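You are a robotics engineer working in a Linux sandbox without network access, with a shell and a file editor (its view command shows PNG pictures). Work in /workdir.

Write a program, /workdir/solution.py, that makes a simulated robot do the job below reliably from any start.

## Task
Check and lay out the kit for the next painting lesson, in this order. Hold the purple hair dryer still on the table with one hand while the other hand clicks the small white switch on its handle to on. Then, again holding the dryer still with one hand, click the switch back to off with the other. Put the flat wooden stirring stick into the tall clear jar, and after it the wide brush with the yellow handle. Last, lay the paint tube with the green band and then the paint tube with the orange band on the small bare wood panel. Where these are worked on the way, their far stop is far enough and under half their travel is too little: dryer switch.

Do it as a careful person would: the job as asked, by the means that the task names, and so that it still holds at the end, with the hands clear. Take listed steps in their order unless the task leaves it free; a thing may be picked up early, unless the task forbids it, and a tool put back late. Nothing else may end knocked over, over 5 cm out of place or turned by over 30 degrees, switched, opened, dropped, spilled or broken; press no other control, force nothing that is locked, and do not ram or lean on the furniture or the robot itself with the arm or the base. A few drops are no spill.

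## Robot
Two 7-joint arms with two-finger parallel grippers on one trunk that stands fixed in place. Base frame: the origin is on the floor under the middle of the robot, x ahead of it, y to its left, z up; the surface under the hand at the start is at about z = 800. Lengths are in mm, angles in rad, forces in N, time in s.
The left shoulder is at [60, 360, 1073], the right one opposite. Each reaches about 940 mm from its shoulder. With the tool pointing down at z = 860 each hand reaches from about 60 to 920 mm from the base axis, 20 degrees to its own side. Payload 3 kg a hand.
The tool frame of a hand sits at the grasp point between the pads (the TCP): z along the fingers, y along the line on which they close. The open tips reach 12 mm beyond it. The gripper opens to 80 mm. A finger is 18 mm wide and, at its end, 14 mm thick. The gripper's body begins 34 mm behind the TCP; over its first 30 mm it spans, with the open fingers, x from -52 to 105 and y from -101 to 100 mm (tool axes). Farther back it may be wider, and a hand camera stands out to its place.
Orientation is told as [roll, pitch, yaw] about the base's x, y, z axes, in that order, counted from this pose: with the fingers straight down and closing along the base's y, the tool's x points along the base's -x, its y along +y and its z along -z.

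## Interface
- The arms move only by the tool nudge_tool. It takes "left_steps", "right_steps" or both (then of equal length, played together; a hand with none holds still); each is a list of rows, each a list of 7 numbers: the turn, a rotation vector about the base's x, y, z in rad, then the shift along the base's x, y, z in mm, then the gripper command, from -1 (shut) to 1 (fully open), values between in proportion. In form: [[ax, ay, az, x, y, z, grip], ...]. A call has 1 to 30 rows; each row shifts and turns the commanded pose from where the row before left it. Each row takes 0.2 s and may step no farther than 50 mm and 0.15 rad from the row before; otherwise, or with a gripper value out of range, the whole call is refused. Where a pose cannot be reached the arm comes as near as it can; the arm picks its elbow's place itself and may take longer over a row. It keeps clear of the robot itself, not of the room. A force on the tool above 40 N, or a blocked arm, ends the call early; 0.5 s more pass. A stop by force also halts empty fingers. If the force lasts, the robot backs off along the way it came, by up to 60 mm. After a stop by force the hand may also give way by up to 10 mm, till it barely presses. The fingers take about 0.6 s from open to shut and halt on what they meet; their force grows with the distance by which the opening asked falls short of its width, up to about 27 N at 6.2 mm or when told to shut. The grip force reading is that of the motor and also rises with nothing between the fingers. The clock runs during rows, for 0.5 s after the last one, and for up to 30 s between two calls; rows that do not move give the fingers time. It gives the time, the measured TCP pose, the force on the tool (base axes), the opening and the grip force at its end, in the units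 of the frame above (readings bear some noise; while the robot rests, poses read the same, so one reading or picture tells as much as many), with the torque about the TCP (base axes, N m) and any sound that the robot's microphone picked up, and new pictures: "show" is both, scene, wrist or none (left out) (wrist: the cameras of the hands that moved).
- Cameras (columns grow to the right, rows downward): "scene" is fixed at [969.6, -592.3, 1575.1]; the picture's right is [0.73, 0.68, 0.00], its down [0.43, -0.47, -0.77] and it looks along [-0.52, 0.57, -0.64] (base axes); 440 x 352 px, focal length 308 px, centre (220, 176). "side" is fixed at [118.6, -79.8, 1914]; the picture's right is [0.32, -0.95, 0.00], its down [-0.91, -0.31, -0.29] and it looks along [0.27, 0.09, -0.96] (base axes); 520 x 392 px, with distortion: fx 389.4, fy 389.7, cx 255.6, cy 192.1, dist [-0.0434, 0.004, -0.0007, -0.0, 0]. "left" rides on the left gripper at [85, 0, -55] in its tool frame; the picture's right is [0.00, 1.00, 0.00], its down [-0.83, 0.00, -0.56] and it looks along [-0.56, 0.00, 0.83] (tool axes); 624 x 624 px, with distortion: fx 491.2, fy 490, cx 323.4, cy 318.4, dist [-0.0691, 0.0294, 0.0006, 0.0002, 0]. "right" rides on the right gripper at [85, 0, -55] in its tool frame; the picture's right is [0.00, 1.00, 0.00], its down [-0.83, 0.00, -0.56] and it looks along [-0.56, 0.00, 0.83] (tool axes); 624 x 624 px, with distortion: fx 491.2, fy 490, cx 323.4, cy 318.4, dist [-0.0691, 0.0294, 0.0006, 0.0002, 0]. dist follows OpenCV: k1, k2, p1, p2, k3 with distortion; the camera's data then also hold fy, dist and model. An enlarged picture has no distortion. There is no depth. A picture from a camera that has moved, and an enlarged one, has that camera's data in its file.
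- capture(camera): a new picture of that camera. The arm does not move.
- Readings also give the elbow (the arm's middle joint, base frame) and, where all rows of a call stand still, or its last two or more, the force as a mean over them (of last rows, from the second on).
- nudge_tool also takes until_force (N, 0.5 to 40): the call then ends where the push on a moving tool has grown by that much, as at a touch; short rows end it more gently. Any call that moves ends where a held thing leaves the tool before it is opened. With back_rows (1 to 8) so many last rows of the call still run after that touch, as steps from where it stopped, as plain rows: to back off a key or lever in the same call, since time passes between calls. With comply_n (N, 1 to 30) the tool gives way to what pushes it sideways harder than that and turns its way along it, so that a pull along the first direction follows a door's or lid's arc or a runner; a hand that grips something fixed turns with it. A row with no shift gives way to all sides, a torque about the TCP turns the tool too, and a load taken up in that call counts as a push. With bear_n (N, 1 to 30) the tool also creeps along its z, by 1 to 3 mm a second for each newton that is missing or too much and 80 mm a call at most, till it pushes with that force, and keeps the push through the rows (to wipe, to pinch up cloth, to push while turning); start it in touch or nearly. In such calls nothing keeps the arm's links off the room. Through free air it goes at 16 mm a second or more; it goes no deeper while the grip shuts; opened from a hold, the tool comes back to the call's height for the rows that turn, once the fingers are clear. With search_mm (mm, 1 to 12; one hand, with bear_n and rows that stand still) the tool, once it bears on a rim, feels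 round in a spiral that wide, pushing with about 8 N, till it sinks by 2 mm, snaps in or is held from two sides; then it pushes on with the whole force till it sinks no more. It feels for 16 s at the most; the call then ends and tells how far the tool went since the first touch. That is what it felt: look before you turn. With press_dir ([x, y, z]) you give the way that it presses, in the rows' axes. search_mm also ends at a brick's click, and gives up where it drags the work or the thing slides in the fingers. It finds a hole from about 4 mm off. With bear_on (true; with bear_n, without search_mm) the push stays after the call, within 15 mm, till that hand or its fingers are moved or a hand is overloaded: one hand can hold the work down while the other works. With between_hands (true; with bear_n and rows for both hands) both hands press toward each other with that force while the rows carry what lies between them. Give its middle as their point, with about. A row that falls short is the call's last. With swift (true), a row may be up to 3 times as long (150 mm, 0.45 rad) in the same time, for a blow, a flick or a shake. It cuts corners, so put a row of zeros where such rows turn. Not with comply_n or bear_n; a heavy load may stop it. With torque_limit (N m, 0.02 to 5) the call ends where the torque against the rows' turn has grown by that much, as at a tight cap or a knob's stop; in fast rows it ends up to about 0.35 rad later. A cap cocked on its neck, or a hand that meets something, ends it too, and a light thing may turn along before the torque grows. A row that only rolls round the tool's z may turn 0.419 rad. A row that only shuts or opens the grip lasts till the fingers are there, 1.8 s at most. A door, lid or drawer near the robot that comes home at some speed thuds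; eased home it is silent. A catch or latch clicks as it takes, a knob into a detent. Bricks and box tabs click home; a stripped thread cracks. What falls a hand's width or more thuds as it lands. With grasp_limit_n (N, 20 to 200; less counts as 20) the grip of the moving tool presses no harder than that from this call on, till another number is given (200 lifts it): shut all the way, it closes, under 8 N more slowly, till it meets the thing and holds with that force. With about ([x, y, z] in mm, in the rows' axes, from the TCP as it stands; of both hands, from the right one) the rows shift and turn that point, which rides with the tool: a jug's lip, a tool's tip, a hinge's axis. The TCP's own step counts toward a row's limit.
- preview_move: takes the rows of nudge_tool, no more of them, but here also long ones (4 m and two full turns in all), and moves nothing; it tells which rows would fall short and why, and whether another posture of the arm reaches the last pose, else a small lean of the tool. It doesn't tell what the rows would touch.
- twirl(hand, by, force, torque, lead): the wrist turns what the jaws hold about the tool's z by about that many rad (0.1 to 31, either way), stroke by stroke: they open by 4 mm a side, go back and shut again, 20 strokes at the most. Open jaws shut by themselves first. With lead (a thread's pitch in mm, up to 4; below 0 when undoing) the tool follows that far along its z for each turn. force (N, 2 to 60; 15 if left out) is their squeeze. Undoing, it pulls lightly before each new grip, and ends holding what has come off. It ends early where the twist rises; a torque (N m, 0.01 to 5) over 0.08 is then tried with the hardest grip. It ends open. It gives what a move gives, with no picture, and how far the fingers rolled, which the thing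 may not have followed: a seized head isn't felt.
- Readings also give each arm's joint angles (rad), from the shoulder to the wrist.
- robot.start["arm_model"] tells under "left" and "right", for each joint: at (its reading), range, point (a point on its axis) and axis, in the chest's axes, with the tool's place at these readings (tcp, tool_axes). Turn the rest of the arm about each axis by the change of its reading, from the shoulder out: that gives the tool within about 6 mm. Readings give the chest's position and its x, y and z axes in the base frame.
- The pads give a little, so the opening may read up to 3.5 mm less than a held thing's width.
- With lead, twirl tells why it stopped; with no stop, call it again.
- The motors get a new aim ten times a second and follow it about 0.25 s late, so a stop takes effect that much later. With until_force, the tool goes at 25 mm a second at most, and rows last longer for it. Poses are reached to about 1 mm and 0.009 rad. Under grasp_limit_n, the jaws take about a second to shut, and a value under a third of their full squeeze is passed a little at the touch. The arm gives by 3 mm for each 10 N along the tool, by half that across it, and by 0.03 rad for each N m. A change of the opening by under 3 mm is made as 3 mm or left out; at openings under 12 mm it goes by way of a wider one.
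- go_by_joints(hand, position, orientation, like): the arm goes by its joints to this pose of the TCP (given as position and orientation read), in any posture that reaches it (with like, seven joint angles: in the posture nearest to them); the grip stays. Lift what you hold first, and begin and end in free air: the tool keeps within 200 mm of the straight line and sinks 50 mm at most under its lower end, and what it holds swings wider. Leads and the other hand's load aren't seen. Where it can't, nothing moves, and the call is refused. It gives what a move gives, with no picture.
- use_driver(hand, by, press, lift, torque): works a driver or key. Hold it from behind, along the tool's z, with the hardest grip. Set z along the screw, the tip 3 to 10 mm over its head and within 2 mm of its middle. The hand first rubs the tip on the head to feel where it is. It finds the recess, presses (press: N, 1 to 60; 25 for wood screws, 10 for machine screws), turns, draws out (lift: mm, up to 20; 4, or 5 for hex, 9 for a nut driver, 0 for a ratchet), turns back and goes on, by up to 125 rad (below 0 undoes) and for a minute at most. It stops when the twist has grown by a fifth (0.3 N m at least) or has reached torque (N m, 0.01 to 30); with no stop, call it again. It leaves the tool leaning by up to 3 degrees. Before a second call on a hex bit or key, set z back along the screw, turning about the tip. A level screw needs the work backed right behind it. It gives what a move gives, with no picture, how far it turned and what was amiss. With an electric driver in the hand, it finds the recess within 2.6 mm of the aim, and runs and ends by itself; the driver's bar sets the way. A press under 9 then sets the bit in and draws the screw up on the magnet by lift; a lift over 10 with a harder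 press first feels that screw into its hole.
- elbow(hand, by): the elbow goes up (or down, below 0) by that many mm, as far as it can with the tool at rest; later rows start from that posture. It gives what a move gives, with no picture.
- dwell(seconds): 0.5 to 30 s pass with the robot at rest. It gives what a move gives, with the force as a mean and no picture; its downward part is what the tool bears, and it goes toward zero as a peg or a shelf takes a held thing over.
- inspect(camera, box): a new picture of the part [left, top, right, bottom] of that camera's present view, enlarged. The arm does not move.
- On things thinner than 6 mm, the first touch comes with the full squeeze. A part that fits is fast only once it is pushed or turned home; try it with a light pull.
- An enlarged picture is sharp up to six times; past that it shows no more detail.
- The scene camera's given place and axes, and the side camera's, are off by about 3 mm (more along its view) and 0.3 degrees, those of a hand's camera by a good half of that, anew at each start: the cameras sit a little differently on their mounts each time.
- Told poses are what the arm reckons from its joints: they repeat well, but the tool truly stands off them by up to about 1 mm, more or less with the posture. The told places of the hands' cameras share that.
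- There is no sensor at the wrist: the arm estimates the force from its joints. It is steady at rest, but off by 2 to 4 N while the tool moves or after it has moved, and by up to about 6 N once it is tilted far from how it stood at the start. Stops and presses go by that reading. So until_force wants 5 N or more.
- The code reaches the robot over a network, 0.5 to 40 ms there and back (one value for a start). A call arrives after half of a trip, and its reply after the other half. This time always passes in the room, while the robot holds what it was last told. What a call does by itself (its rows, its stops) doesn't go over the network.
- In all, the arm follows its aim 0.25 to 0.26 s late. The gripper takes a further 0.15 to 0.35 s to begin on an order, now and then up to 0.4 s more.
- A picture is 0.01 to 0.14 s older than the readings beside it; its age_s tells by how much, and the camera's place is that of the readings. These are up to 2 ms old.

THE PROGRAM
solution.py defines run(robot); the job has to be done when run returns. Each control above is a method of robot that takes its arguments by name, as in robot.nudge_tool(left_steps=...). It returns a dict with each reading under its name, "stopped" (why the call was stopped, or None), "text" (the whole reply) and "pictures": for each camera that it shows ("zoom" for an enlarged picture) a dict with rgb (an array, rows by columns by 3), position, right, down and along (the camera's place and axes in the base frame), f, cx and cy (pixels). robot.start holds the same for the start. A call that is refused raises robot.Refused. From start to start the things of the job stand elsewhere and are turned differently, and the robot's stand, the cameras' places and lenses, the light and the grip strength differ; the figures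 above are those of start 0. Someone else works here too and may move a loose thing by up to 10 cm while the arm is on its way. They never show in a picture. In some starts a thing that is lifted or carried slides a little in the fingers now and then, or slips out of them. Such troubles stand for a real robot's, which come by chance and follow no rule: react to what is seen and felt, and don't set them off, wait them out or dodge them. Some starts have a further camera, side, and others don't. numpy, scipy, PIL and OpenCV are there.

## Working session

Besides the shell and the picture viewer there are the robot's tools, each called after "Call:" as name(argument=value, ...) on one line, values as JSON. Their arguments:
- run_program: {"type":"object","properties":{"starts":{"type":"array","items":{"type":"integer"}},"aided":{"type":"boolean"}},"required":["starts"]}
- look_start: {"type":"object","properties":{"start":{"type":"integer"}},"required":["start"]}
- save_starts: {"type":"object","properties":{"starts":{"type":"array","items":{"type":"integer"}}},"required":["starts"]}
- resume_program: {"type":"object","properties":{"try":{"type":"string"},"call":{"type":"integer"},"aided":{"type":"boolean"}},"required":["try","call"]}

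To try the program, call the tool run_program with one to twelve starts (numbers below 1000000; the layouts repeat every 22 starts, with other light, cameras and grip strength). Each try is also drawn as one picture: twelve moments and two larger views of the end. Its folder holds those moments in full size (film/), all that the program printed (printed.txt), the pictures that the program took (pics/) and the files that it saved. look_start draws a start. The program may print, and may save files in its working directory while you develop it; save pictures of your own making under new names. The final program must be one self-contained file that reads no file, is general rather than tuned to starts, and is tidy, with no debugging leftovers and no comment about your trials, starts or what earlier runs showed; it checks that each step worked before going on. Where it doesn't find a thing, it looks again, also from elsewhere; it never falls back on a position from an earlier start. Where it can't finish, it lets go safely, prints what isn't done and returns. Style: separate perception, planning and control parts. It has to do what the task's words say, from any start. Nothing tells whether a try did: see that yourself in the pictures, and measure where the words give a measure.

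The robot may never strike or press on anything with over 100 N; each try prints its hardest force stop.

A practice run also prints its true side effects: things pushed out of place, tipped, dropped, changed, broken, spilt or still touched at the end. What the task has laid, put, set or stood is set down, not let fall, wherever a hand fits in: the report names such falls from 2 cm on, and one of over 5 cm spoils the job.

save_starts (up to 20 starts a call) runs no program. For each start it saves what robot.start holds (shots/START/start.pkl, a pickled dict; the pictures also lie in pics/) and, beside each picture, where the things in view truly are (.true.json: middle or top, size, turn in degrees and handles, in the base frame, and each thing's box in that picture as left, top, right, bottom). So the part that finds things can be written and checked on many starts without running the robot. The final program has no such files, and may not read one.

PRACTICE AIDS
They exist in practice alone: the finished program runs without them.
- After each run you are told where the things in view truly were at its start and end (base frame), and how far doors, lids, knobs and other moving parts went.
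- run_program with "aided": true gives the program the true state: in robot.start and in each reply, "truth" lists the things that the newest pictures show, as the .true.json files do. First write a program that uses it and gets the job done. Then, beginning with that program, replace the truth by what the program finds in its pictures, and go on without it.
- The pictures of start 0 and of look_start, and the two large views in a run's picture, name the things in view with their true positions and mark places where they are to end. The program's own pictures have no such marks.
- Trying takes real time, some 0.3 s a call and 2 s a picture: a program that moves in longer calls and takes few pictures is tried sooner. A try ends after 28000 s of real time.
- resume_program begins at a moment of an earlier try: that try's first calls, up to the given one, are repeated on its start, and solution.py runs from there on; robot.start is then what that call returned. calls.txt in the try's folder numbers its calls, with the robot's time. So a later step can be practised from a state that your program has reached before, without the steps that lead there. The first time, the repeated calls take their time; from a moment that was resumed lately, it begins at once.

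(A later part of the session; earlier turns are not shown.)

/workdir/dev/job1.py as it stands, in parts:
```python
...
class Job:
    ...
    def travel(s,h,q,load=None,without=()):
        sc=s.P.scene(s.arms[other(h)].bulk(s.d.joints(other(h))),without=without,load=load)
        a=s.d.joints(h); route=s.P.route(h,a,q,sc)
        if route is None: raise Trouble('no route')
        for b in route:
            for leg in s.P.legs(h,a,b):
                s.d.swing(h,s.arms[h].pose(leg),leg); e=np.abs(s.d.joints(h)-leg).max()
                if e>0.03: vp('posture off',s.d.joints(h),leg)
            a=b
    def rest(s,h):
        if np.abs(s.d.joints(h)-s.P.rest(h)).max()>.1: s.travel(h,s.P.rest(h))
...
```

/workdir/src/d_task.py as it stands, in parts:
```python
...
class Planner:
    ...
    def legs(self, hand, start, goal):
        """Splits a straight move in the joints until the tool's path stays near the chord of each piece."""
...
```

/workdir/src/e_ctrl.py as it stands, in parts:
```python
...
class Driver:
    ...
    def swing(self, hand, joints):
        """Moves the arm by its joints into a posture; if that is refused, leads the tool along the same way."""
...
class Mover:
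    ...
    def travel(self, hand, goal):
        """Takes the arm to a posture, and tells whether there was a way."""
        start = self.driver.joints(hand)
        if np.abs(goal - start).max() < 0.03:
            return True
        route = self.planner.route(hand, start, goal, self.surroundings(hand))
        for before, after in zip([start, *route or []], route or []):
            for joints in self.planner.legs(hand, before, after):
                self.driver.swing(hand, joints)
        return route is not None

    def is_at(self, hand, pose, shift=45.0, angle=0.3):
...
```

```bash
cd /workdir && cat src/d_task.py
```

```text
# ======================================================================================
# Planning: where the hands go
# ======================================================================================

SWIVELS = (0.0, -0.7, 0.7)
GOAL = {STICK: JAR, BRUSH: JAR, GREEN: PANEL, ORANGE: PANEL}
DRYER_OPENING, KNOB_OPENING = 72.0, 26.0
HOVER = 130.0


@dataclass
class Station:
    """A piece of work: the tool's poses from the working one outward, and the arm's posture at each."""
    hand: str
    poses: list
    joints: np.ndarray
    cost: float
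    option: int
    grip: Pose = None
    draw: np.ndarray = None


def stack(poses):
    return np.array([pose.at for pose in poses]), np.array([pose.axes for pose in poses])


def raised(pose, *heights):
    return [pose] + [pose.shifted(UP * height) for height in heights]


def cheapest(stations):
    return sorted(stations, key=lambda station: station.cost)


def one_each(stations):
    """Of sorted stations, the best for each option."""
    best = {}
    for station in stations:
        best.setdefault(station.option, station)
    return list(best.values())


def one_each_hand_first(stations):
    """The stations, with each hand's best few ahead of all the others."""
    ranks = {hand: itertools.count() for hand in HANDS}
    return [station for _, station in sorted(((next(ranks[station.hand]) // 3, station) for station in stations),
                                             key=lambda pair: pair[0])]


def camera_pose(target, distance, yaw, lean):
    """The tool pose from which the hand's camera looks at the target, leaning toward yaw."""
    axes = turn(UP, yaw) @ tool_axes(lean - CAMERA_PITCH, -1)
    along = np.sin(lean) * heading(yaw) - np.cos(lean) * UP
    return Pose(np.asarray(target) - distance * along - axes @ MOUNT.at, axes)


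def width_at(name, along):
    """How wide a thing is where it is gripped."""
    if name == BRUSH:
        return 27.0 if along > 50 else 7.5
    return 15.0 if name == STICK else 32.0


def opening_for(name, along):
    return width_at(name, along) + 20


def letting_go(name, grip):
    return max(24.0, width_at(name, grip.at[0]) + 11)


def grips(name, reseat=False):
    """Ways to take a thing from the table: tool poses in the thing's frame, each with a cost.

    The stick and the brush are taken at one end to go into the jar, or anywhere just to be turned round.
    """
    def grip(along, pitch, side, roll=0.0, lift=0.0):
        axes = tool_axes(pitch, side, roll)
        return Pose(np.array([along, 0, tip_drop(axes, opening_for(name, along)) + lift]), axes)

    if name in TUBES:
        return [(grip(along, pitch, side, roll, 7 - 22 * abs(roll)), abs(along - 20) / 25 + 2 * pitch ** 2 + 40 * roll ** 2)
                for along in (20, 32, 8) for pitch in (0, -0.25, 0.25, -0.5, 0.5, -0.7, 0.7) for side in (1, -1)
                for roll in (0, -0.1, 0.1, -0.2, 0.2)]
    if reseat:
        places = (0, -30, 30, -62, 62) if name == STICK else (22, 0, -25, -50, 68, -82)
        return [(grip(along, pitch, side), abs(along - places[0]) / 60 + pitch ** 2) for along in places
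                for pitch in (0, -0.35, 0.35, -0.65, 0.65) for side in (1, -1)]
    if name == STICK:
        return [(grip(end * (75 - inset), -end * pitch, -end), 0.0) for end in (-1, 1) for inset in (10, 22)
                for pitch in (0.8, 0.7, 0.58, 0.42)]
    return [(grip(along, -np.sign(along) * pitch, -np.sign(along) * side), cost)
            for along, cost in ((-70, 0.0), (-80, 0.35), (-58, 0.4), (69, 1.5))
            for pitch, side in ((0.7, 1), (0.5, 1), (0.3, 1), (0.1, 1), (0.25, -1))]


class Planner:
    """Chooses postures and paths, given where the things are."""

    def __init__(self, arms, world):
        self.arms, self.world = arms, world
        self.rests = {hand: arm.reach((arm.points[0] + [270, -10 * arm.inward, 230])[None], TOOL_DOWN[None], 0.0)[0][0]
                      for hand, arm in arms.items()}

    def scene(self, hand, partner=None, target=None, without=(), **state):
        """The obstacles for one arm. The other arm is taken to rest, unless its bulk is given as partner."""
        if partner is None:
            partner = self.arms[other(hand)].bulk(self.rests[other(hand)])
        balls = {name: self.world.balls(name) for name in self.world.places if name not in without}
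        touched, tall = balls.pop(target, NO_BALLS), balls.pop(JAR, NO_BALLS)
        if JAR not in self.world.places and JAR in self.world.lately:
            tall = np.column_stack([self.world.lately[JAR] + ring(70, JAR_HEIGHT - 50, 8), np.full(8, 75.0)])
        return Scene(np.vstack([NO_BALLS, *balls.values()]), tall, partner, touched, **state)

    def stations(self, hand, paths, scene, costs=0.0):
        """Of the paths (lists of tool poses), those that the arm can follow, the best first."""
        if not paths:
            return []
        arm, count = self.arms[hand], len(paths)
        index = np.tile(np.arange(count), len(SWIVELS))
        cost = np.broadcast_to(np.asarray(costs, float), count)[index]
        trail = []
        for stage in range(len(paths[0])):
            at, axes = stack([path[stage] for path in paths])
            if trail:
                joints, found = arm.solve(trail[-1], at[index], axes[index], 5)
            else:
                joints, found = arm.reach(at[index], axes[index], np.repeat(SWIVELS, count))
            cost = cost + np.where(found, arm.strain(joints), np.inf) / len(paths[0])
            keep = np.isfinite(cost)
            room = arm.room(joints[keep], scene) if keep.any() else np.zeros(0)
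            cost[keep] += np.where(room > 0, 0.002 * np.maximum(0, 20 - room) ** 2, np.inf)
            keep = np.isfinite(cost)
            if not keep.any():
                return []
            index, cost, trail = index[keep], cost[keep], [each[keep] for each in trail + [joints]]
        trail = np.stack(trail, 1)
        return [Station(hand, paths[index[k]], trail[k], float(cost[k]), int(index[k])) for k in np.argsort(cost)]

    # ---- getting about ----

    def route(self, hand, start, goal, scene):
        """Postures that lead from start to goal through free air, straight in the joints between them."""
        arm = self.arms[hand]
        ends = np.array([start, goal])
        slack = np.minimum(arm.room(ends, scene), 12.0) - 2
        at, axes, _, _ = arm.forward(ends)
        floor = min(at[:, 2].min() - 15, TABLE + 130)

        def fine(postures):
            from_ends = np.abs(postures[:, None] - ends).max(2)
            needed = np.minimum((slack + 60 * from_ends).min(1), 20.0)
            return (arm.forward(postures)[0][:, 2] > floor) & (arm.room(postures, scene) > needed)

        def free(a, b):
            return fine(np.linspace(a, b, int(np.abs(b - a).max() / 0.04) + 2)).all()

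        def length(*postures):
            return np.linalg.norm(np.diff(postures, axis=0) * [1, 1, 1, 1, 0.6, 0.6, 0.3], axis=1).sum()

        if free(start, goal):
            return [goal]
        rng = np.random.default_rng(0)
        lifted = np.vstack([arm.solve(ends, at + UP * height, axes, 8)[0] for height in (80, 160, 260)])
        spread = np.linspace(0.1, 1.0, 300)[:, None]
        drawn = start + rng.random((300, 1)) * (goal - start) + spread * (rng.normal(size=(300, 7)) - np.eye(7)[1] / 2)
        vias = np.vstack([lifted, np.clip(drawn, arm.low + 0.25, arm.high - 0.25)])
        vias = sorted(vias[np.isfinite(arm.strain(vias)) & fine(vias)], key=lambda via: length(start, via, goal))
        firsts, lasts = [], []
        for via in vias[:70]:
            reached, leads_on = free(start, via), free(via, goal)
            if reached and leads_on:
                return [via, goal]
            for pair in [(via, last) for last in lasts[:3] if reached] + [(first, via) for first in firsts[:3] if leads_on]:
                if free(*pair):
                    return [*pair, goal]
            firsts += [via] * int(reached)
            lasts += [via] * int(leads_on)
        return None

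    def legs(self, hand, start, goal):
        """Splits a straight move in the joints until the tool's path stays near the chord of each piece."""
        at = self.arms[hand].forward(np.linspace(start, goal, 15))[0]
        stray = np.linalg.norm(at - np.linspace(at[0], at[-1], 15), axis=1).max()
        if stray < 130 and at[:, 2].min() > min(at[0, 2], at[-1, 2]) - 25:
            return [goal]
        middle = (start + goal) / 2
        return self.legs(hand, start, middle) + self.legs(hand, middle, goal)

    def views(self, hand, now, target, scene, distances, leans):
        """Stations from which the hand's camera sees the target, with the other arm out of the line of sight."""
        choices = list(itertools.product(distances, leans, np.linspace(-np.pi, np.pi, 16, endpoint=False)))
        poses = [camera_pose(target, far, yaw, lean) for far, lean, yaw in choices]
        lines = np.array([np.linspace((pose @ MOUNT).at, target, 10)[:-1] for pose in poses])
        hidden = np.clip(1 - ball_gaps(lines, np.zeros(9), scene.partner) / 50, 0, 2)
        costs = 3 * hidden + [3 * (lean - leans[0]) ** 2 + (far - distances[0]) / 200 for far, lean, _ in choices]
        return cheapest(replace(station, cost=station.cost + 0.25 * np.linalg.norm(station.joints[0] - now))
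                        for station in self.stations(hand, [[pose] for pose in poses], scene, costs))

    def sweep(self, station):
        """Balls round an arm in all its postures at a station."""
        return np.vstack([self.arms[station.hand].bulk(joints) for joints in station.joints])

    # ---- the dryer ----

    def holds(self, hand):
        """Stations that grip the dryer's barrel near the nozzle, or else the end of its handle."""
        paths, costs = [], []
        sites = [([0, along, DRYER_AXIS], -np.pi / 2, abs(along - 104) / 25) for along in (104, 94, 116)]
        sites.append(([HANDLE_END - 18, 0, DRYER_AXIS], np.pi, 1.5))
        for (at, yaw, cost), pitch, side, roll in itertools.product(
                sites, (0.15, 0.3, 0.45, 0.6, 0.75), (1, -1), (0, -0.2, 0.2, -0.4, 0.4, -0.55, 0.55)):
            pose = self.world.places[DRYER] @ Pose.flat(at, yaw) @ Pose(np.zeros(3), tool_axes(pitch, side, roll))
            if pose.at[2] - tip_drop(pose.axes, DRYER_OPENING) > TABLE + 4:
                back = pose.shifted(-45 * pose.axes[:, 2])
                paths.append([pose, back, back.shifted(UP * 90)])
                costs.append(cost + pitch ** 2 + 3 * roll ** 2)
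        return self.stations(hand, paths, self.scene(hand, target=DRYER, opening=DRYER_OPENING), costs)

    def clicks(self, hand, partner):
        """Stations that pinch the switch's knob by its sides; their grip is in a frame on the knob's top."""
        knob = self.world.places[DRYER] @ Pose.flat([KNOB_OFF, 0, KNOB_TOP], 0)
        pinches, costs = [], []
        for pitch, side, roll in itertools.product((0, -0.15, 0.15, -0.3, 0.3, -0.45), (1, -1), (0, 0.1, 0.2, -0.1, -0.2)):
            axes = tool_axes(pitch, side, roll)
            height = tip_drop(tool_axes(pitch, side), 0) - 4.8 + 3 * abs(roll)
            pinches.append(Pose(np.r_[-(TIP - 3) * axes[:2, 2], height], axes))
            costs.append(8 * pitch ** 2 + 40 * roll ** 2)
        paths = [[(knob @ pinch).shifted(-(KNOB_TRAVEL + 3) * knob.axes[:, 0]), *raised(knob @ pinch, 45, 100)]
                 for pinch in pinches]
        scene = self.scene(hand, partner, DRYER, opening=KNOB_OPENING)
        return [replace(station, grip=pinches[station.option]) for station in self.stations(hand, paths, scene, costs)]

    def holds_to_click(self, holders=HANDS):
        """Stations that hold the dryer and leave the other hand room to work its switch, the best first."""
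        plans = []
        for holder in holders:
            holds = self.holds(holder)
            if not holds:
                continue
            postures, extras = np.array([hold.joints[0] for hold in holds]), np.full(len(holds), np.inf)
            for click in self.clicks(other(holder), NO_BALLS):
                open_ones = np.nonzero(extras > click.cost)[0]
                if not len(open_ones) or click.cost > extras.min() + 3:
                    break
                bulk = np.vstack([self.arms[click.hand].bulk(joints, KNOB_OPENING) for joints in click.joints])
                room = self.arms[holder].room(postures[open_ones], Scene(NO_BALLS, NO_BALLS, bulk, opening=55.0))
                costs = np.where(room > 0, click.cost + 0.004 * np.maximum(0, 25 - room) ** 2, np.inf)
                extras[open_ones] = np.minimum(extras[open_ones], costs)
            plans += [replace(hold, cost=hold.cost + extra) for hold, extra in zip(holds, extras) if np.isfinite(extra)]
        return cheapest(plans)

    # ---- picking up and putting down ----

    def cord_in_jaws(self, name, grip):
        """A cost for the black cord lying where the fingers would shut."""
        half, pose = opening_for(name, grip.at[0]) / 2, self.world.places[name] @ grip
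        swept = [[x, side * y, TIP - 3] for x in np.linspace(-9, 9, 5) for side in (-1, 1)
                 for y in np.linspace(half - 9, half + 14, 8)]
        return min(25 * self.world.on_map(self.world.dark, pose.apply(swept)).mean(), 0.5 if name in TUBES else 4.0)

    def drawn_out(self, pick, name):
        """The pick, with the pull that draws the thing out from under the cord before it is lifted."""
        crossed = self.world.crossed[name]
        way = np.sign(pick.grip.at[0] - crossed)
        draw = way * (LENGTH[name] / 2 + way * crossed + 15) * self.world.places[name].axes[:, 0] + 20 * UP
        path = [pick.poses[0].shifted(part * draw) for part in (0, 0.5, 1)]
        scene = self.scene(pick.hand, without=(name,), opening=letting_go(name, pick.grip))
        load = self.world.balls(name)
        gap = ball_gaps((load[:, :3] + draw)[None], load[:, 3], np.vstack([scene.things, scene.tall]))[0]
        if not self.stations(pick.hand, [path + [path[-1].shifted(UP * HOVER)]], scene):
            return replace(pick, cost=pick.cost + 8)
        return replace(pick, draw=draw, cost=pick.cost + 4 * (gap < 0) + (way < 0))

    def picks(self, hand, name, reseat=False):
        """Stations that take the thing from the table, the best one for each grip."""
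        place, options, crossed = self.world.places[name], grips(name, reseat), self.world.crossed.get(name)
        scene, picks = self.scene(hand, target=name), []
        if crossed is not None:
            cord = chain([crossed, -40, 2 * AXIS_HEIGHT[name], 4], [crossed, 40, 2 * AXIS_HEIGHT[name], 4], 14)
            scene = replace(scene, things=np.vstack([scene.things, place.carry(cord)]))
        openings = [opening_for(name, grip.at[0]) for grip, _ in options]
        for opening in set(openings):
            costs = [cost + self.cord_in_jaws(name, grip) if needed == opening else np.inf
                     for (grip, cost), needed in zip(options, openings)]
            stations = self.stations(hand, [raised(place @ grip, 30, HOVER) for grip, _ in options],
                                     replace(scene, opening=opening), costs)
            picks += [replace(pick, grip=options[pick.option][0]) for pick in one_each(stations)]
        return cheapest(picks if crossed is None else (self.drawn_out(pick, name) for pick in cheapest(picks)[:12]))

    def into_jar(self, hand, name, grip):
        """Stations that stand the held thing in the jar, leaning away from the hand, as deep as the hand allows."""
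        jar, foot = self.world.places[JAR].at, Pose.flat([LENGTH[name] / 2, 0, AXIS_HEIGHT[name]], 0)
        if grip.at[0] > 0:
            foot = Pose.flat([0, 0, 0], np.pi) @ foot
        held = foot.inverse() @ grip
        boxes = np.vstack([HAND_BOXES, finger_boxes(letting_go(name, grip))])
        heights = np.arange(JAR_FLOOR, 60, 1.5)
        inside = self.world.inside_jar()
        paths, costs = [], []
        for lean, forward, aside in itertools.product((0.25, 0.12), (-20, -8, 4), (0, -14, 14) if len(inside) else (0,)):
            axes = turn([0, 1, 0], lean) @ np.array([[0, 0, -1.0], [0, -1, 0], [-1, 0, 0]])
            pose = Pose(np.array([forward, aside, 0.0]), axes) @ held
            gaps = box_gaps(boxes, pose.at + heights[:, None] * UP, np.tile(pose.axes, (len(heights), 1, 1)), JAR_RIM)
            clear = np.minimum.accumulate(gaps[::-1])[::-1] > 5
            if not clear.any():
                continue
            height = heights[clear.argmax()]
            fall = height - JAR_FLOOR
            shaft = np.array([forward, aside, height]) - np.linspace(0, JAR_HEIGHT - height, 12)[:, None] * axes[:, 0]
            wall = JAR_FOOT - 3 + (JAR_RADIUS - JAR_FOOT) * shaft[:, 2] / JAR_HEIGHT - np.hypot(shaft[:, 0], shaft[:, 1])
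            if fall > 36 or wall.min() < 14:
                continue
            mouth = pose.shifted([-forward, -aside, JAR_HEIGHT + 25])
            for yaw in np.linspace(-np.pi, np.pi, 16, endpoint=False):
                frame = Pose.flat(jar, yaw)
                deep, high = frame @ pose.shifted(UP * height), frame @ mouth
                crowding = ball_gaps(frame.apply(shaft[:8])[None], np.full(8, 8.0), inside)[0]
                paths.append([deep, deep.shifted((high.at - deep.at) / 2), high])
                costs.append((fall / 12) ** 2 + 0.02 * max(0, 22 - wall.min()) ** 2 + 0.01 * max(0, 10 - crowding) ** 2)
        scene = self.scene(hand, without=(name, JAR), opening=letting_go(name, grip))
        stations = self.stations(hand, paths, scene, costs)
        if not stations:
            return []
        _, _, centres, radii = self.arms[hand].links(np.array([station.joints[0] for station in stations]))
        return [station for station, gap in zip(stations, ball_gaps(centres, radii, self.world.balls(JAR))) if gap > 15]

    def lays(self, hand, name, grip, places):
        """Stations that lay the held thing at one of the places, each given with a cost."""
        paths = [raised(place @ grip, 30, 100) for place, _ in places]
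        scene = self.scene(hand, without=(name, PANEL), opening=letting_go(name, grip))
        return self.stations(hand, paths, scene, [cost for _, cost in places])

    def slots(self, name):
        """Places for a tube that lie within the panel and leave room for the other tube."""
        panel, top = self.world.places[PANEL], PANEL_SIZE[2]
        fellow = ORANGE if name == GREEN else GREEN
        if not self.world.lies_on_panel(fellow):
            return ([(panel @ Pose.flat([0, y, top], yaw), 0.0) for y in (-31, 31) for yaw in (0, np.pi)]
                    + [(panel @ Pose.flat([x, 0, top], yaw), 1.5) for x in (-38, 38) for yaw in (-np.pi / 2, np.pi / 2)])
        taken, options = panel.inverse().carry(self.world.balls(fellow)), []
        for x, y, yaw in itertools.product(np.arange(-45, 46, 7.5), np.arange(-37.5, 38, 7.5), np.radians(np.arange(0, 360, 15))):
            slot = Pose.flat([x, y, top], yaw)
            balls = slot.carry(TUBE_BALLS)
            edge = (np.array(PANEL_SIZE[:2]) / 2 - np.abs(balls[:, :2]) - balls[:, 3:]).min()
            if edge > -12:
                gap = ball_gaps(balls[None, :, :3], balls[:, 3], taken)[0]
                if gap > 3:
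                    options.append((panel @ slot, 0.012 * max(0, 12 - edge) ** 2 + 0.006 * max(0, 24 - gap) ** 2))
        return sorted(options, key=lambda option: option[1])[:60]

    def spots(self, name, near):
        """Places on the bare table with room for the thing, each with a cost that favours those near a point."""
        half = LENGTH[name] / 2 + 12
        patch = np.array([[x, y, 0] for x in np.arange(-half, half + 1, 5) for y in np.arange(-30, 31, 6)])
        scene, options = self.scene(HANDS[0], without=(name,)), []
        for x, y, yaw in itertools.product(np.arange(300, 700, 40), np.arange(-400, 441, 40), np.radians(np.arange(0, 360, 30))):
            spot = Pose.flat([x, y, TABLE], yaw)
            if self.world.on_map(self.world.bare, spot.apply(patch)).mean() > 0.96:
                balls = spot.carry(BALLS[name])
                gaps = [ball_gaps(balls[None, :, :3], balls[:, 3], rivals)[0] for rivals in (scene.things, scene.tall)]
                if gaps[0] > 25 and gaps[1] > 50:
                    options.append((spot, np.linalg.norm((spot.at - near)[:2]) / 250))
        return sorted(options, key=lambda option: option[1])[:300]

    def puts(self, hand, name, grip):
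        """Stations that put the held thing where the job wants it."""
        return self.into_jar(hand, name, grip) if GOAL[name] == JAR else self.lays(hand, name, grip, self.slots(name))

    def transfers(self, name, hands=HANDS):
        """Stations that take the thing so that it can be put in its place afterwards, the best first."""
        plans = []
        for hand in hands:
            best = np.inf
            for pick in self.picks(hand, name)[:14]:
                if pick.cost > best - 0.3:
                    break
                puts = self.puts(hand, name, pick.grip)
                if puts:
                    plans.append(replace(pick, cost=pick.cost + puts[0].cost))
                    best = min(best, plans[-1].cost)
        return cheapest(plans)

    def handy_spots(self, name):
        """Places on the table from which the thing could go straight to its goal, each with a cost."""
        spots, handy = self.spots(name, self.world.places[name].at), []
        for hand in HANDS:
            ways = []
            for grip, cost in sorted(grips(name), key=lambda option: option[1])[:4]:
                puts = self.puts(hand, name, grip)
                if puts:
                    ways.append((cost + puts[0].cost, grip))
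            for cost, grip in sorted(ways, key=lambda way: way[0])[:2]:
                paths = [raised(spot @ grip, HOVER) for spot, _ in spots]
                scene = self.scene(hand, without=(name,), opening=opening_for(name, grip.at[0]) + 20)
                handy += [(spots[station.option][0], cost + station.cost)
                          for station in one_each(self.stations(hand, paths, scene, [far for _, far in spots]))]
        return sorted(handy, key=lambda option: option[1])[:80]

    def reseats(self, name, spots):
        """Stations that take the thing so that it can be laid at one of the spots, the best first."""
        plans = []
        for hand in HANDS:
            for pick in self.picks(hand, name, reseat=True)[:5]:
                lays = self.lays(hand, name, pick.grip, spots)
                if lays:
                    plans.append(replace(pick, cost=pick.cost + lays[0].cost))
        return cheapest(plans)
```

```bash
cd /workdir && cat dev/logwrap.py dev/truthlib.py dev/build.sh dev/common.py dev/data.py dev/vis.py dev/t_plan.py
```

```text
# ---------------- DEV LOGGING (not part of the final program) ----------------
import pickle,time,traceback,sys
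VF=open('verbose.txt','w')
def vp(*a): print(*a,file=VF,flush=True)
np.set_printoptions(precision=1,suppress=True,linewidth=200)
LOG=[]; TRUTH={}
_call=Driver.call
def call(self,control,**a):
    try: r=_call(self,control,**a)
    except Refusal as e:
        vp('  REFUSED',e); print('REFUSED',str(e)[:150]); raise
    held=[n for n,_ in self.world.held.values()]
    for t in r.get('truth') or []:
        o=TRUTH.get(t['name'])
        if o and NAMES.get(t['name']) not in held and np.linalg.norm(np.subtract(o['centre'],t['centre']))>6 and t['name']!='dryer switch': vp('JUMP',len(LOG)+1,t['name'],o['centre'],o.get('yaw'),t['centre'],t.get('yaw'))
        TRUTH[t['name']]=t
    h=a.get('hand') or a.get('camera') or ('left' if 'left_steps' in a else 'right')
    LOG.append((control,a,{k:v for k,v in r.items() if k!='pictures'},{'held':{k:(n,g.at,g.axes) for k,(n,g) in self.world.held.items()},'places':{n:(p.at,p.yaw) for n,p in self.world.places.items()}}))
    if 'left_position' in r: vp(f"  [{len(LOG)}] {r['time_s']} {control[:5]} {h} p={r[h+'_position']} F={r[h+'_ft_force']} w={r[h+'_gripper_width']} {(r['stopped'] or '')[:130]}")
    else: vp(f"  [{len(LOG)}] {control} {h}")
    return r
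Driver.call=call
def trace(cls,name,show=None):
    f=getattr(cls,name)
    def g(self,*a,**k):
        vp('>',name,*[x for x in a if isinstance(x,(str,bool))],*k.items()); t=time.process_time(); r=f(self,*a,**k)
        if show: vp('<',name,show(r),'%.1fs'%(time.process_time()-t))
        return r
    setattr(cls,name,g)
def gd(g): return 'x%.0f z%.0f p%.2f r%.2f s%+d'%(g.at[0],g.at[2],np.arcsin(g.axes[0,2]),np.arcsin(g.axes[1,2]),np.sign(g.axes[0,0]))
def st(s): return s and '%s cost %.1f %s %s'%(s.hand,s.cost,s.poses[0].at,gd(s.grip) if s.grip else '')
for n in ('survey','hold_dryer','set_switch','take','put','set_down','watch','view_of','recover'): trace(Job,n)
trace(Job,'is_in_place',str); trace(Job,'confirm',str); trace(Job,'see_switch',lambda r:'%s slid %.1f'%(r[1].at,r[2])+(' true %s %s'%(TRUTH['dryer switch']['centre'],TRUTH['dryer switch']['now']) if 'dryer switch' in TRUTH else ''))
trace(Mover,'go_to',st); trace(Mover,'nearby',st)
for n in ('grasp','lay','stand_in_jar','flick'): trace(Mover,n)
_record=Eyes.record
def record(self,name,s,view):
    _record(self,name,s,view); e=''
    for k,t in TRUTH.items():
        if NAMES.get(k)==name: d=truth_place(t).inverse()@s.pose; e='err %s %.1f'%(d.at[:2],np.degrees(d.yaw))
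    vp('    saw',name,s.pose.at,'%.0f q%.2f sh%.2f'%(np.degrees(s.pose.yaw),s.quality,s.share),e,'' if self.world.crossed.get(name) is None else 'CROSSED %.0f'%self.world.crossed[name])
Eyes.record=record
_seek=Eyes.seek
def seek(self,views,name):
    r=_seek(self,views,name)
    if len(views)==1 or not r: vp('    SEEK',name,r); print('seek',name,r,'@',len(LOG))
    return r
Eyes.seek=seek
_grip_seen=grip_seen
def grip_seen(views,name,tool,grip):
    g=_grip_seen(views,name,tool,grip); o=(tool@g.inverse()).at; t=[t['centre'] for k,t in TRUTH.items() if NAMES.get(k)==name]
    vp('    GRIP',gd(grip),'->',gd(g),o,t,[np.round(agreement(v,placed(PARTS[name],tool@g.inverse())),2).tolist() for v in views])
    if g is not grip: print('grip',gd(grip),'->',gd(g),'@',len(LOG))
    return g
_print=print
def print(*a,**k):
    _print(*a,**k)
    if 'file' not in k: _print('PRINT',*a,file=VF,flush=True)
def run(robot):
    for t in robot.start.get('truth') or []: TRUTH[t['name']]=t
    try: Job(robot).run()
    except Exception: print(traceback.format_exc()[-900:])
    finally:
        pickle.dump(LOG,open('log.pkl','wb')); vp('cpu',time.process_time())
NAMES={'hair dryer':DRYER,'stirring stick':STICK,'clear water jar':JAR,'yellow gesso brush':BRUSH,'green paint tube':GREEN,'orange paint tube':ORANGE,'bare wood panel':PANEL}
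def truth_place(t):
    n=NAMES[t['name']]; yaw=np.radians(t['yaw']); c=np.array([t['centre'][0],t['centre'][1],TABLE])
    if n==DRYER: return Pose.flat(c,yaw-np.pi/2)@Pose.flat([-59.5,-38,0],0)
    if n==PANEL: return Pose.flat(c,yaw-np.pi/2)
    return Pose.flat(c,yaw)
#!/bin/bash
cd /workdir
if [ "$1" = final ]; then cat src/[a-f]*.py > solution.py; else cat src/[a-f]*.py dev/truthlib.py dev/logwrap.py > solution.py; fi
python -c "import ast;ast.parse(open('solution.py').read())" && wc -l solution.py
import pickle,sys,json,time,os,glob
os.environ.setdefault('OMP_NUM_THREADS','1')
for f in sorted(glob.glob('/workdir/src/[a-f]*.py'))+['/workdir/dev/truthlib.py']: exec(compile(open(f).read(),f,'exec'))
np.set_printoptions(precision=2,suppress=True,linewidth=200)
def gd(g): return 'x%.0f z%.0f p%.2f r%.2f s%+d'%(g.at[0],g.at[2],np.arcsin(g.axes[0,2]),np.arcsin(g.axes[1,2]),np.sign(g.axes[0,0]))
def arms_of(s):
    st=pickle.load(open(f'/workdir/shots/{s}/start.pkl','rb'))
    chest=Pose(np.array(st['chest position']),np.array(st['chest axes']).T)
    return st,{h:Arm(st['arm_model'][h],chest) for h in HANDS}
def setup(s):
    st,arms=arms_of(s); w=World()
    for c in ['scene','side','left','right']:
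        f=f'/workdir/shots/{s}/pics/000_{c}.true.json'
        if os.path.exists(f):
            for t in json.load(open(f))['things']:
                if t['name'] in NAMES: w.places[NAMES[t['name']]]=truth_place(t)
    w.bare[w.grid[...,0]>280]=1
    return st,arms,w,Planner(arms,w)
exec(open('/workdir/dev/common.py').read())
def load_pic(f):
    m=json.load(open(f[:-4]+'.json')); m['rgb']=cv2.imread(f)[...,::-1].copy(); return m
def records(run):
    """camera, file, state, truth for every picture of an aided run"""
    run='/workdir/runs/'+run; out=[]
    files=sorted(f for f in glob.glob(run+'/pics/*.png') if not os.path.basename(f).startswith('000'))
    if os.path.exists(run+'/survey.pkl'):
        d=pickle.load(open(run+'/survey.pkl','rb')); tr={}
        for v in d['views']:
            for t in v.get('truth') or []: tr[t['name']]=t
        for i,v in enumerate(d['views']):
            for c in v['pictures']: out.append(dict(camera=c,file=f'{run}/pics/{i+1:03d}_{c}.png',state={k:x for k,x in v.items() if k!='pictures'},truth=tr,survey=True))
        return out
    log=pickle.load(open(run+'/log.pkl','rb'))
    groups={}
    for f in files: groups.setdefault(os.path.basename(f)[:3],[]).append(f)
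    groups=[groups[k] for k in sorted(groups)]; state=None; tr={}; g=0
    for i,(control,a,r) in enumerate(log):
        if 'left_position' in r: state=r
        for t in r.get('truth') or []: tr[t['name']]=t
        if control in('capture','inspect') or a.get('show'):
            t2=dict(tr)
            if i+1<len(log) and log[i+1][0]=='capture':
                for t in log[i+1][2].get('truth') or []: t2[t['name']]=t
            for f in groups[g]:
                if state: out.append(dict(camera=os.path.basename(f)[4:-4],file=f,state=state,truth=t2,survey=control!='capture',call=i+1))
            g+=1
    assert g==len(groups),(g,len(groups))
    return out
def tool_pose(state,h): return Pose(np.array(state[h+'_position']),Rotation.from_euler('xyz',state[h+'_orientation']).as_matrix()@TOOL_DOWN)
def truth_places(tr):
    out={}
    for n,t in tr.items():
        if n in NAMES:
            p=truth_place(t); N=NAMES[n]
            if N in(GREEN,ORANGE):
                if t['centre'][2]>822: continue
                if t['centre'][2]>814: p=p.shifted(UP*9)
            if N in(STICK,BRUSH) and t['centre'][2]>810: continue
            out[N]=p
    return out
def runs(*pats): return [os.path.basename(r) for p in pats for r in sorted(glob.glob('/workdir/runs/'+p))]
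exec(open('/workdir/dev/data.py').read())
COL={'purple':(255,0,255),'wood':(0,0,255),'yellow':(255,0,0),'green':(0,255,0),'orange':(255,255,0),'dark':(0,255,255),'':(255,255,255)}
class Fake: start=None
ARMS=arms_of(0)[1]
def eyes_for(R):
    """Eyes calibrated on a run's survey; returns eyes, survey views"""
    w=World(); d=Driver(Fake,ARMS,w); E=Eyes(d,w); out=[]
    for h in HANDS:
        xs=[x for x in R if x['camera']==h and x['survey']]; vs=[dev(E,x) for x in xs]
        if xs: E.calibrate(h,load_pic(xs[0]['file']),vs)
        out+=vs
    return E,out
def dev(E,x):
    E.driver.state=x['state']; v=E.develop(x['camera'],load_pic(x['file'])); v.file=x['file']; return v
def draw(v,parts=(),k=1,crop=None):
    im=cv2.resize(np.clip(v.rgb[...,::-1]*(0.6+0.4*v.clear[...,None])*1.25,0,255).astype(np.uint8),None,fx=k,fy=k,interpolation=cv2.INTER_CUBIC)
    for part in parts:
        o=(np.clip(v.outline(part.points),-3000,3000)+.5)*k-.5
        cv2.polylines(im,[np.round(o*8).astype(np.int32)],True,COL.get(part.paint,(0,128,255)),1,cv2.LINE_AA,3)
    if crop:
        c=(v.project(crop[0])[0]*k).astype(int); h=crop[1]//2
        im=cv2.getRectSubPix(im,(2*h,2*h),(float(c[0]),float(c[1])))
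    return im
def label(im,t): im=np.ascontiguousarray(im); cv2.putText(im,t,(4,18),0,.55,(0,0,255),2); return im
def sheet(ims,nc,out='/workdir/tmp/m1.png'):
    ims=list(ims)
    while len(ims)%nc: ims.append(np.zeros_like(ims[0]))
    cv2.imwrite(out,np.vstack([np.hstack(ims[i:i+nc]) for i in range(0,len(ims),nc)]))
def err(n,p,t):
    d=(t.inverse()@p); a=np.degrees(d.yaw)
    if n in(STICK,PANEL): a=(a+90)%180-90
    if n==JAR: return np.r_[(p.at-t.at)[:2],0]
    return np.r_[d.at[:2],a]
exec(open('/workdir/dev/common.py').read())
for s in map(int,sys.argv[1:]):
    st,arms,w,P=setup(s); t0=time.time()
    if s%22==20: w.crossed[GREEN]=12.5
    hs=P.holds_to_click()
    def rt(h,q,start=None,**k):
        t=time.time(); r=P.route(h,P.rests[h] if start is None else start,q,P.scene(h,**k)); return 'route%s/%.1f'%(len(r) if r else 'NONE',time.time()-t)
    if hs:
        h=hs[0]; g=w.places[DRYER].inverse()@h.poses[0]; t1=time.time(); b=arms[h.hand].bulk(h.joints[0],52); c=P.clicks(other(h.hand),b)
        print(s,'hold',h.hand,'%.1f'%h.cost,g.at,g.axes[:,2],rt(h.hand,h.joints[-1]),*(('click %.1f'%c[0].cost,gd(c[0].grip),rt(c[0].hand,c[0].joints[-1],partner=b)) if c else ('NO CLICK',)),'t%.1f'%(t1-t0))
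    else: print(s,'NO PAIR')
    for n in (STICK,BRUSH,GREEN,ORANGE):
        t0=time.time(); pl=P.transfers(n)
        if not pl:
            sp=P.handy_spots(n); rs=P.reseats(n,sp)
            if not rs: print('   NO',n,len(sp)); continue
            l=P.lays(rs[0].hand,n,rs[0].grip,sp)[0]; old=w.places[n]; w.places[n]=sp[l.option][0]
            print('   reseat',n,rs[0].hand,gd(rs[0].grip),'%.1f'%rs[0].cost,old.at[:2],round(old.yaw,1),'->',w.places[n].at[:2],round(w.places[n].yaw,1),'t%.1f'%(time.time()-t0)); t0=time.time(); pl=P.transfers(n)
            if not pl: print('   STILL NO'); continue
        t1=time.time(); p=pl[0]; put=P.puts(p.hand,n,p.grip)[0]; o=put.poses[0]@p.grip.inverse()
        r1=rt(p.hand,p.joints[-1]); del w.places[n]; r2=rt(p.hand,put.joints[-1],p.joints[-1],load=p.grip.inverse().carry(BALLS[n]))
        g=w.places[GOAL[n]].at+UP*(110 if GOAL[n]==JAR else 0); H=other(p.hand)
        vs=P.views(H,P.rests[H],g,P.scene(H,P.sweep(put)),(420,520,640),(.6,.4,.8,1.))
        print('  ',n[:6],p.hand,'cost %.1f put %.1f'%(p.cost,put.cost),gd(p.grip),'' if p.draw is None else p.draw,r1,r2,'watch',('%.1f'%vs[0].cost,int(np.linalg.norm((vs[0].poses[0]@MOUNT).at-g)),rt(H,vs[0].joints[0],partner=arms[p.hand].bulk(put.joints[-1]))) if vs else 'NONE','t%.1f'%(t1-t0),flush=True)
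        if n in TUBES: w.places[n]=o
```

```bash
cd /workdir && python - <<'E'
import re
f='src/e_ctrl.py'; s=open(f).read()
s=s.replace('''        for before, after in zip([start, *route or []], route or []):
            for joints in self.planner.legs(hand, before, after):
                self.driver.swing(hand, joints)
        return route is not None
''','''        if route is None:
            return False
        for before, after in zip([start, *route], route):
            for joints in self.planner.legs(hand, before, after):
                self.driver.swing(hand, joints)
        return True
''')
open(f,'w').write(s)
E
dev/build.sh && python dev/t_plan.py 1 2 14 15
```

```text
2031 solution.py
1 hold left 2.0 [  0. 116.  35.] [ 0.16 -0.56 -0.81] route1/0.0 click 0.6 x-0 z7 p0.00 r0.10 s-1 route1/0.0 t6.9
   stirri left cost 3.8 put 3.5 x65 z13 p-0.70 r0.00 s-1  route1/0.0 route3/0.2 watch ('1.8', 420, 'route2/0.1') t1.2
   brush left cost 1.8 put 0.3 x69 z13 p-0.50 r0.00 s-1  route1/0.0 route3/0.2 watch ('1.6', 420, 'route1/0.0') t0.3
   green  left cost 0.0 put 0.0 x20 z18 p0.00 r0.00 s-1  route1/0.0 route1/0.0 watch ('2.0', 420, 'route1/0.0') t0.6
   orange right cost 0.0 put 0.0 x20 z18 p0.00 r0.00 s+1  route1/0.0 route1/0.0 watch ('2.2', 420, 'route1/0.0') t0.9
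2 hold left 2.3 [  0. 116.  35.] [ 0.   -0.68 -0.73] route1/0.0 click 0.8 x1 z8 p-0.15 r0.00 s-1 route1/0.0 t6.0
   reseat stirring stick right x0 z12 p0.00 r0.00 s+1 3.9 [462.  64.] 2.4 -> [420.  40.] 0.5 t3.5
   stirri left cost 3.6 put 3.5 x-65 z13 p0.70 r0.00 s+1  route1/0.0 route2/0.2 watch ('2.4', 420, 'route2/0.1') t0.7
   reseat brush right x0 z13 p-0.35 r0.00 s-1 4.0 [341. 337.] 2.7 -> [380. 440.] -2.1 t2.5
   brush left cost 0.0 put 0.0 x-70 z13 p0.50 r0.00 s+1  route1/0.0 route2/0.3 watch ('1.9', 420, 'route2/0.1') t0.3
   green  left cost 1.6 put 0.0 x20 z22 p0.00 r0.20 s-1  route1/0.0 route1/0.0 watch ('2.1', 420, 'route1/0.0') t0.5
   orange right cost 0.0 put 0.0 x20 z18 p0.00 r0.00 s-1  route1/0.0 route1/0.0 watch ('2.2', 419, 'route1/0.0') t0.6
14 hold left 2.3 [ -0. 116.  35.] [ 0.16 -0.56 -0.81] route1/0.0 click 0.6 x-0 z7 p0.00 r0.10 s-1 route1/0.0 t4.2
   stirri left cost 3.5 put 3.5 x65 z13 p-0.70 r0.00 s-1  route1/0.0 route2/0.2 watch ('1.6', 420, 'route1/0.0') t0.5
   brush left cost 1.7 put 0.1 x69 z13 p-0.70 r0.00 s-1  route2/0.1 route3/0.1 watch ('1.1', 420, 'route1/0.0') t0.2
   green  left cost 0.0 put 0.0 x20 z18 p0.00 r0.00 s+1  route1/0.0 route1/0.0 watch ('3.1', 420, 'route1/0.0') t0.4
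   orange right cost 0.1 put 0.1 x20 z18 p0.00 r0.00 s+1  route1/0.0 route1/0.0 watch ('1.2', 520, 'route1/0.0') t1.0
15 hold left 1.9 [  0. 116.  35.] [ 0.16 -0.56 -0.81] route1/0.0 click 0.6 x-0 z7 p0.00 r0.10 s-1 route1/0.0 t4.1
   stirri left cost 6.9 put 6.3 x-65 z13 p0.42 r0.00 s+1  route1/0.0 route2/0.2 watch ('1.9', 420, 'route1/0.0') t0.2
   brush left cost 1.8 put 0.3 x69 z13 p-0.50 r0.00 s-1  route1/0.0 route3/0.1 watch ('1.5', 420, 'route1/0.0') t0.4
   green  right cost 0.4 put 0.0 x20 z20 p0.25 r0.00 s-1  route1/0.0 route1/0.0 watch ('1.6', 419, 'route1/0.0') t0.4
   orange right cost 1.0 put 0.0 x20 z18 p0.00 r0.00 s+1  route1/0.0 route1/0.0 watch ('2.6', 420, 'route1/0.0') t0.4
```

Call:
run_program(starts=[0], aided=true)

```text
start 0: the program ran to its end; ended at 138 s after 79 calls; force stops 0; side effects: none; picture: runs/008_start0/film.png
truly, at the start (base frame, mm): hair dryer middle [590.0, -194.0, 835.0], turned 90.0 degrees; dryer switch middle [599.0, -232.0, 855.0], slid to 0.0 (shut 0.0, open 13.0); stirring stick middle [490.0, 97.0, 801.0], turned 146.0 degrees; clear water jar middle [434.0, 282.0, 885.0], turned 23.0 degrees; yellow gesso brush middle [369.0, -176.0, 805.0], turned 10.0 degrees; green paint tube middle [324.0, -250.0, 809.0], turned 7.0 degrees; bare wood panel middle [700.0, -50.0, 804.0], turned 90.0 degrees; orange paint tube middle [777.0, -177.0, 810.0], turned -159.0 degrees
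truly, at the end (base frame, mm): hair dryer middle [590.0, -194.0, 835.0], turned 90.0 degrees; dryer switch middle [599.0, -232.0, 855.0], slid to 0.0 (shut 0.0, open 13.0); stirring stick middle [408.0, 283.0, 877.0], turned 0.0 degrees; clear water jar middle [434.0, 282.0, 885.0], turned 23.0 degrees; yellow gesso brush middle [369.0, -176.0, 805.0], turned 10.0 degrees; green paint tube middle [324.0, -250.0, 809.0], turned 7.0 degrees; bare wood panel middle [700.0, -50.0, 804.0], turned 90.0 degrees; orange paint tube middle [777.0, -177.0, 810.0], turned -159.0 degrees
truly, parts that move: dryer switch slides from 0 (shut) to 13 (open) mm: 0 at the start, 0 to 13 on the way, 0 at the end
grip x-65 z15 p0.70 r0.00 s+1 -> x-64 z19 p0.72 r0.00 s+1 @ 59
Trouble while trying to put the stirring stick into the jar: the left arm has no way back
Trouble while trying to put the stirring stick into the jar: the left arm has no way back
Trouble while trying to put the stirring stick into the jar: the left arm has no way back
Trouble while trying to put the stirring stick into the jar: the left arm has no way back
Trouble while trying to put the stirring stick into the jar: the left arm has no way back
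Trouble while trying to put the stirring stick into the jar: the left arm has no way back
Trouble while trying to put the stirring stick into the jar: the left arm has no way back
Not done: put the stirring stick into the jar; put the brush into the jar; put the green paint tube on the wood panel; put the orange paint tube on the wood panel; make sure that both tubes lie on the panel
```

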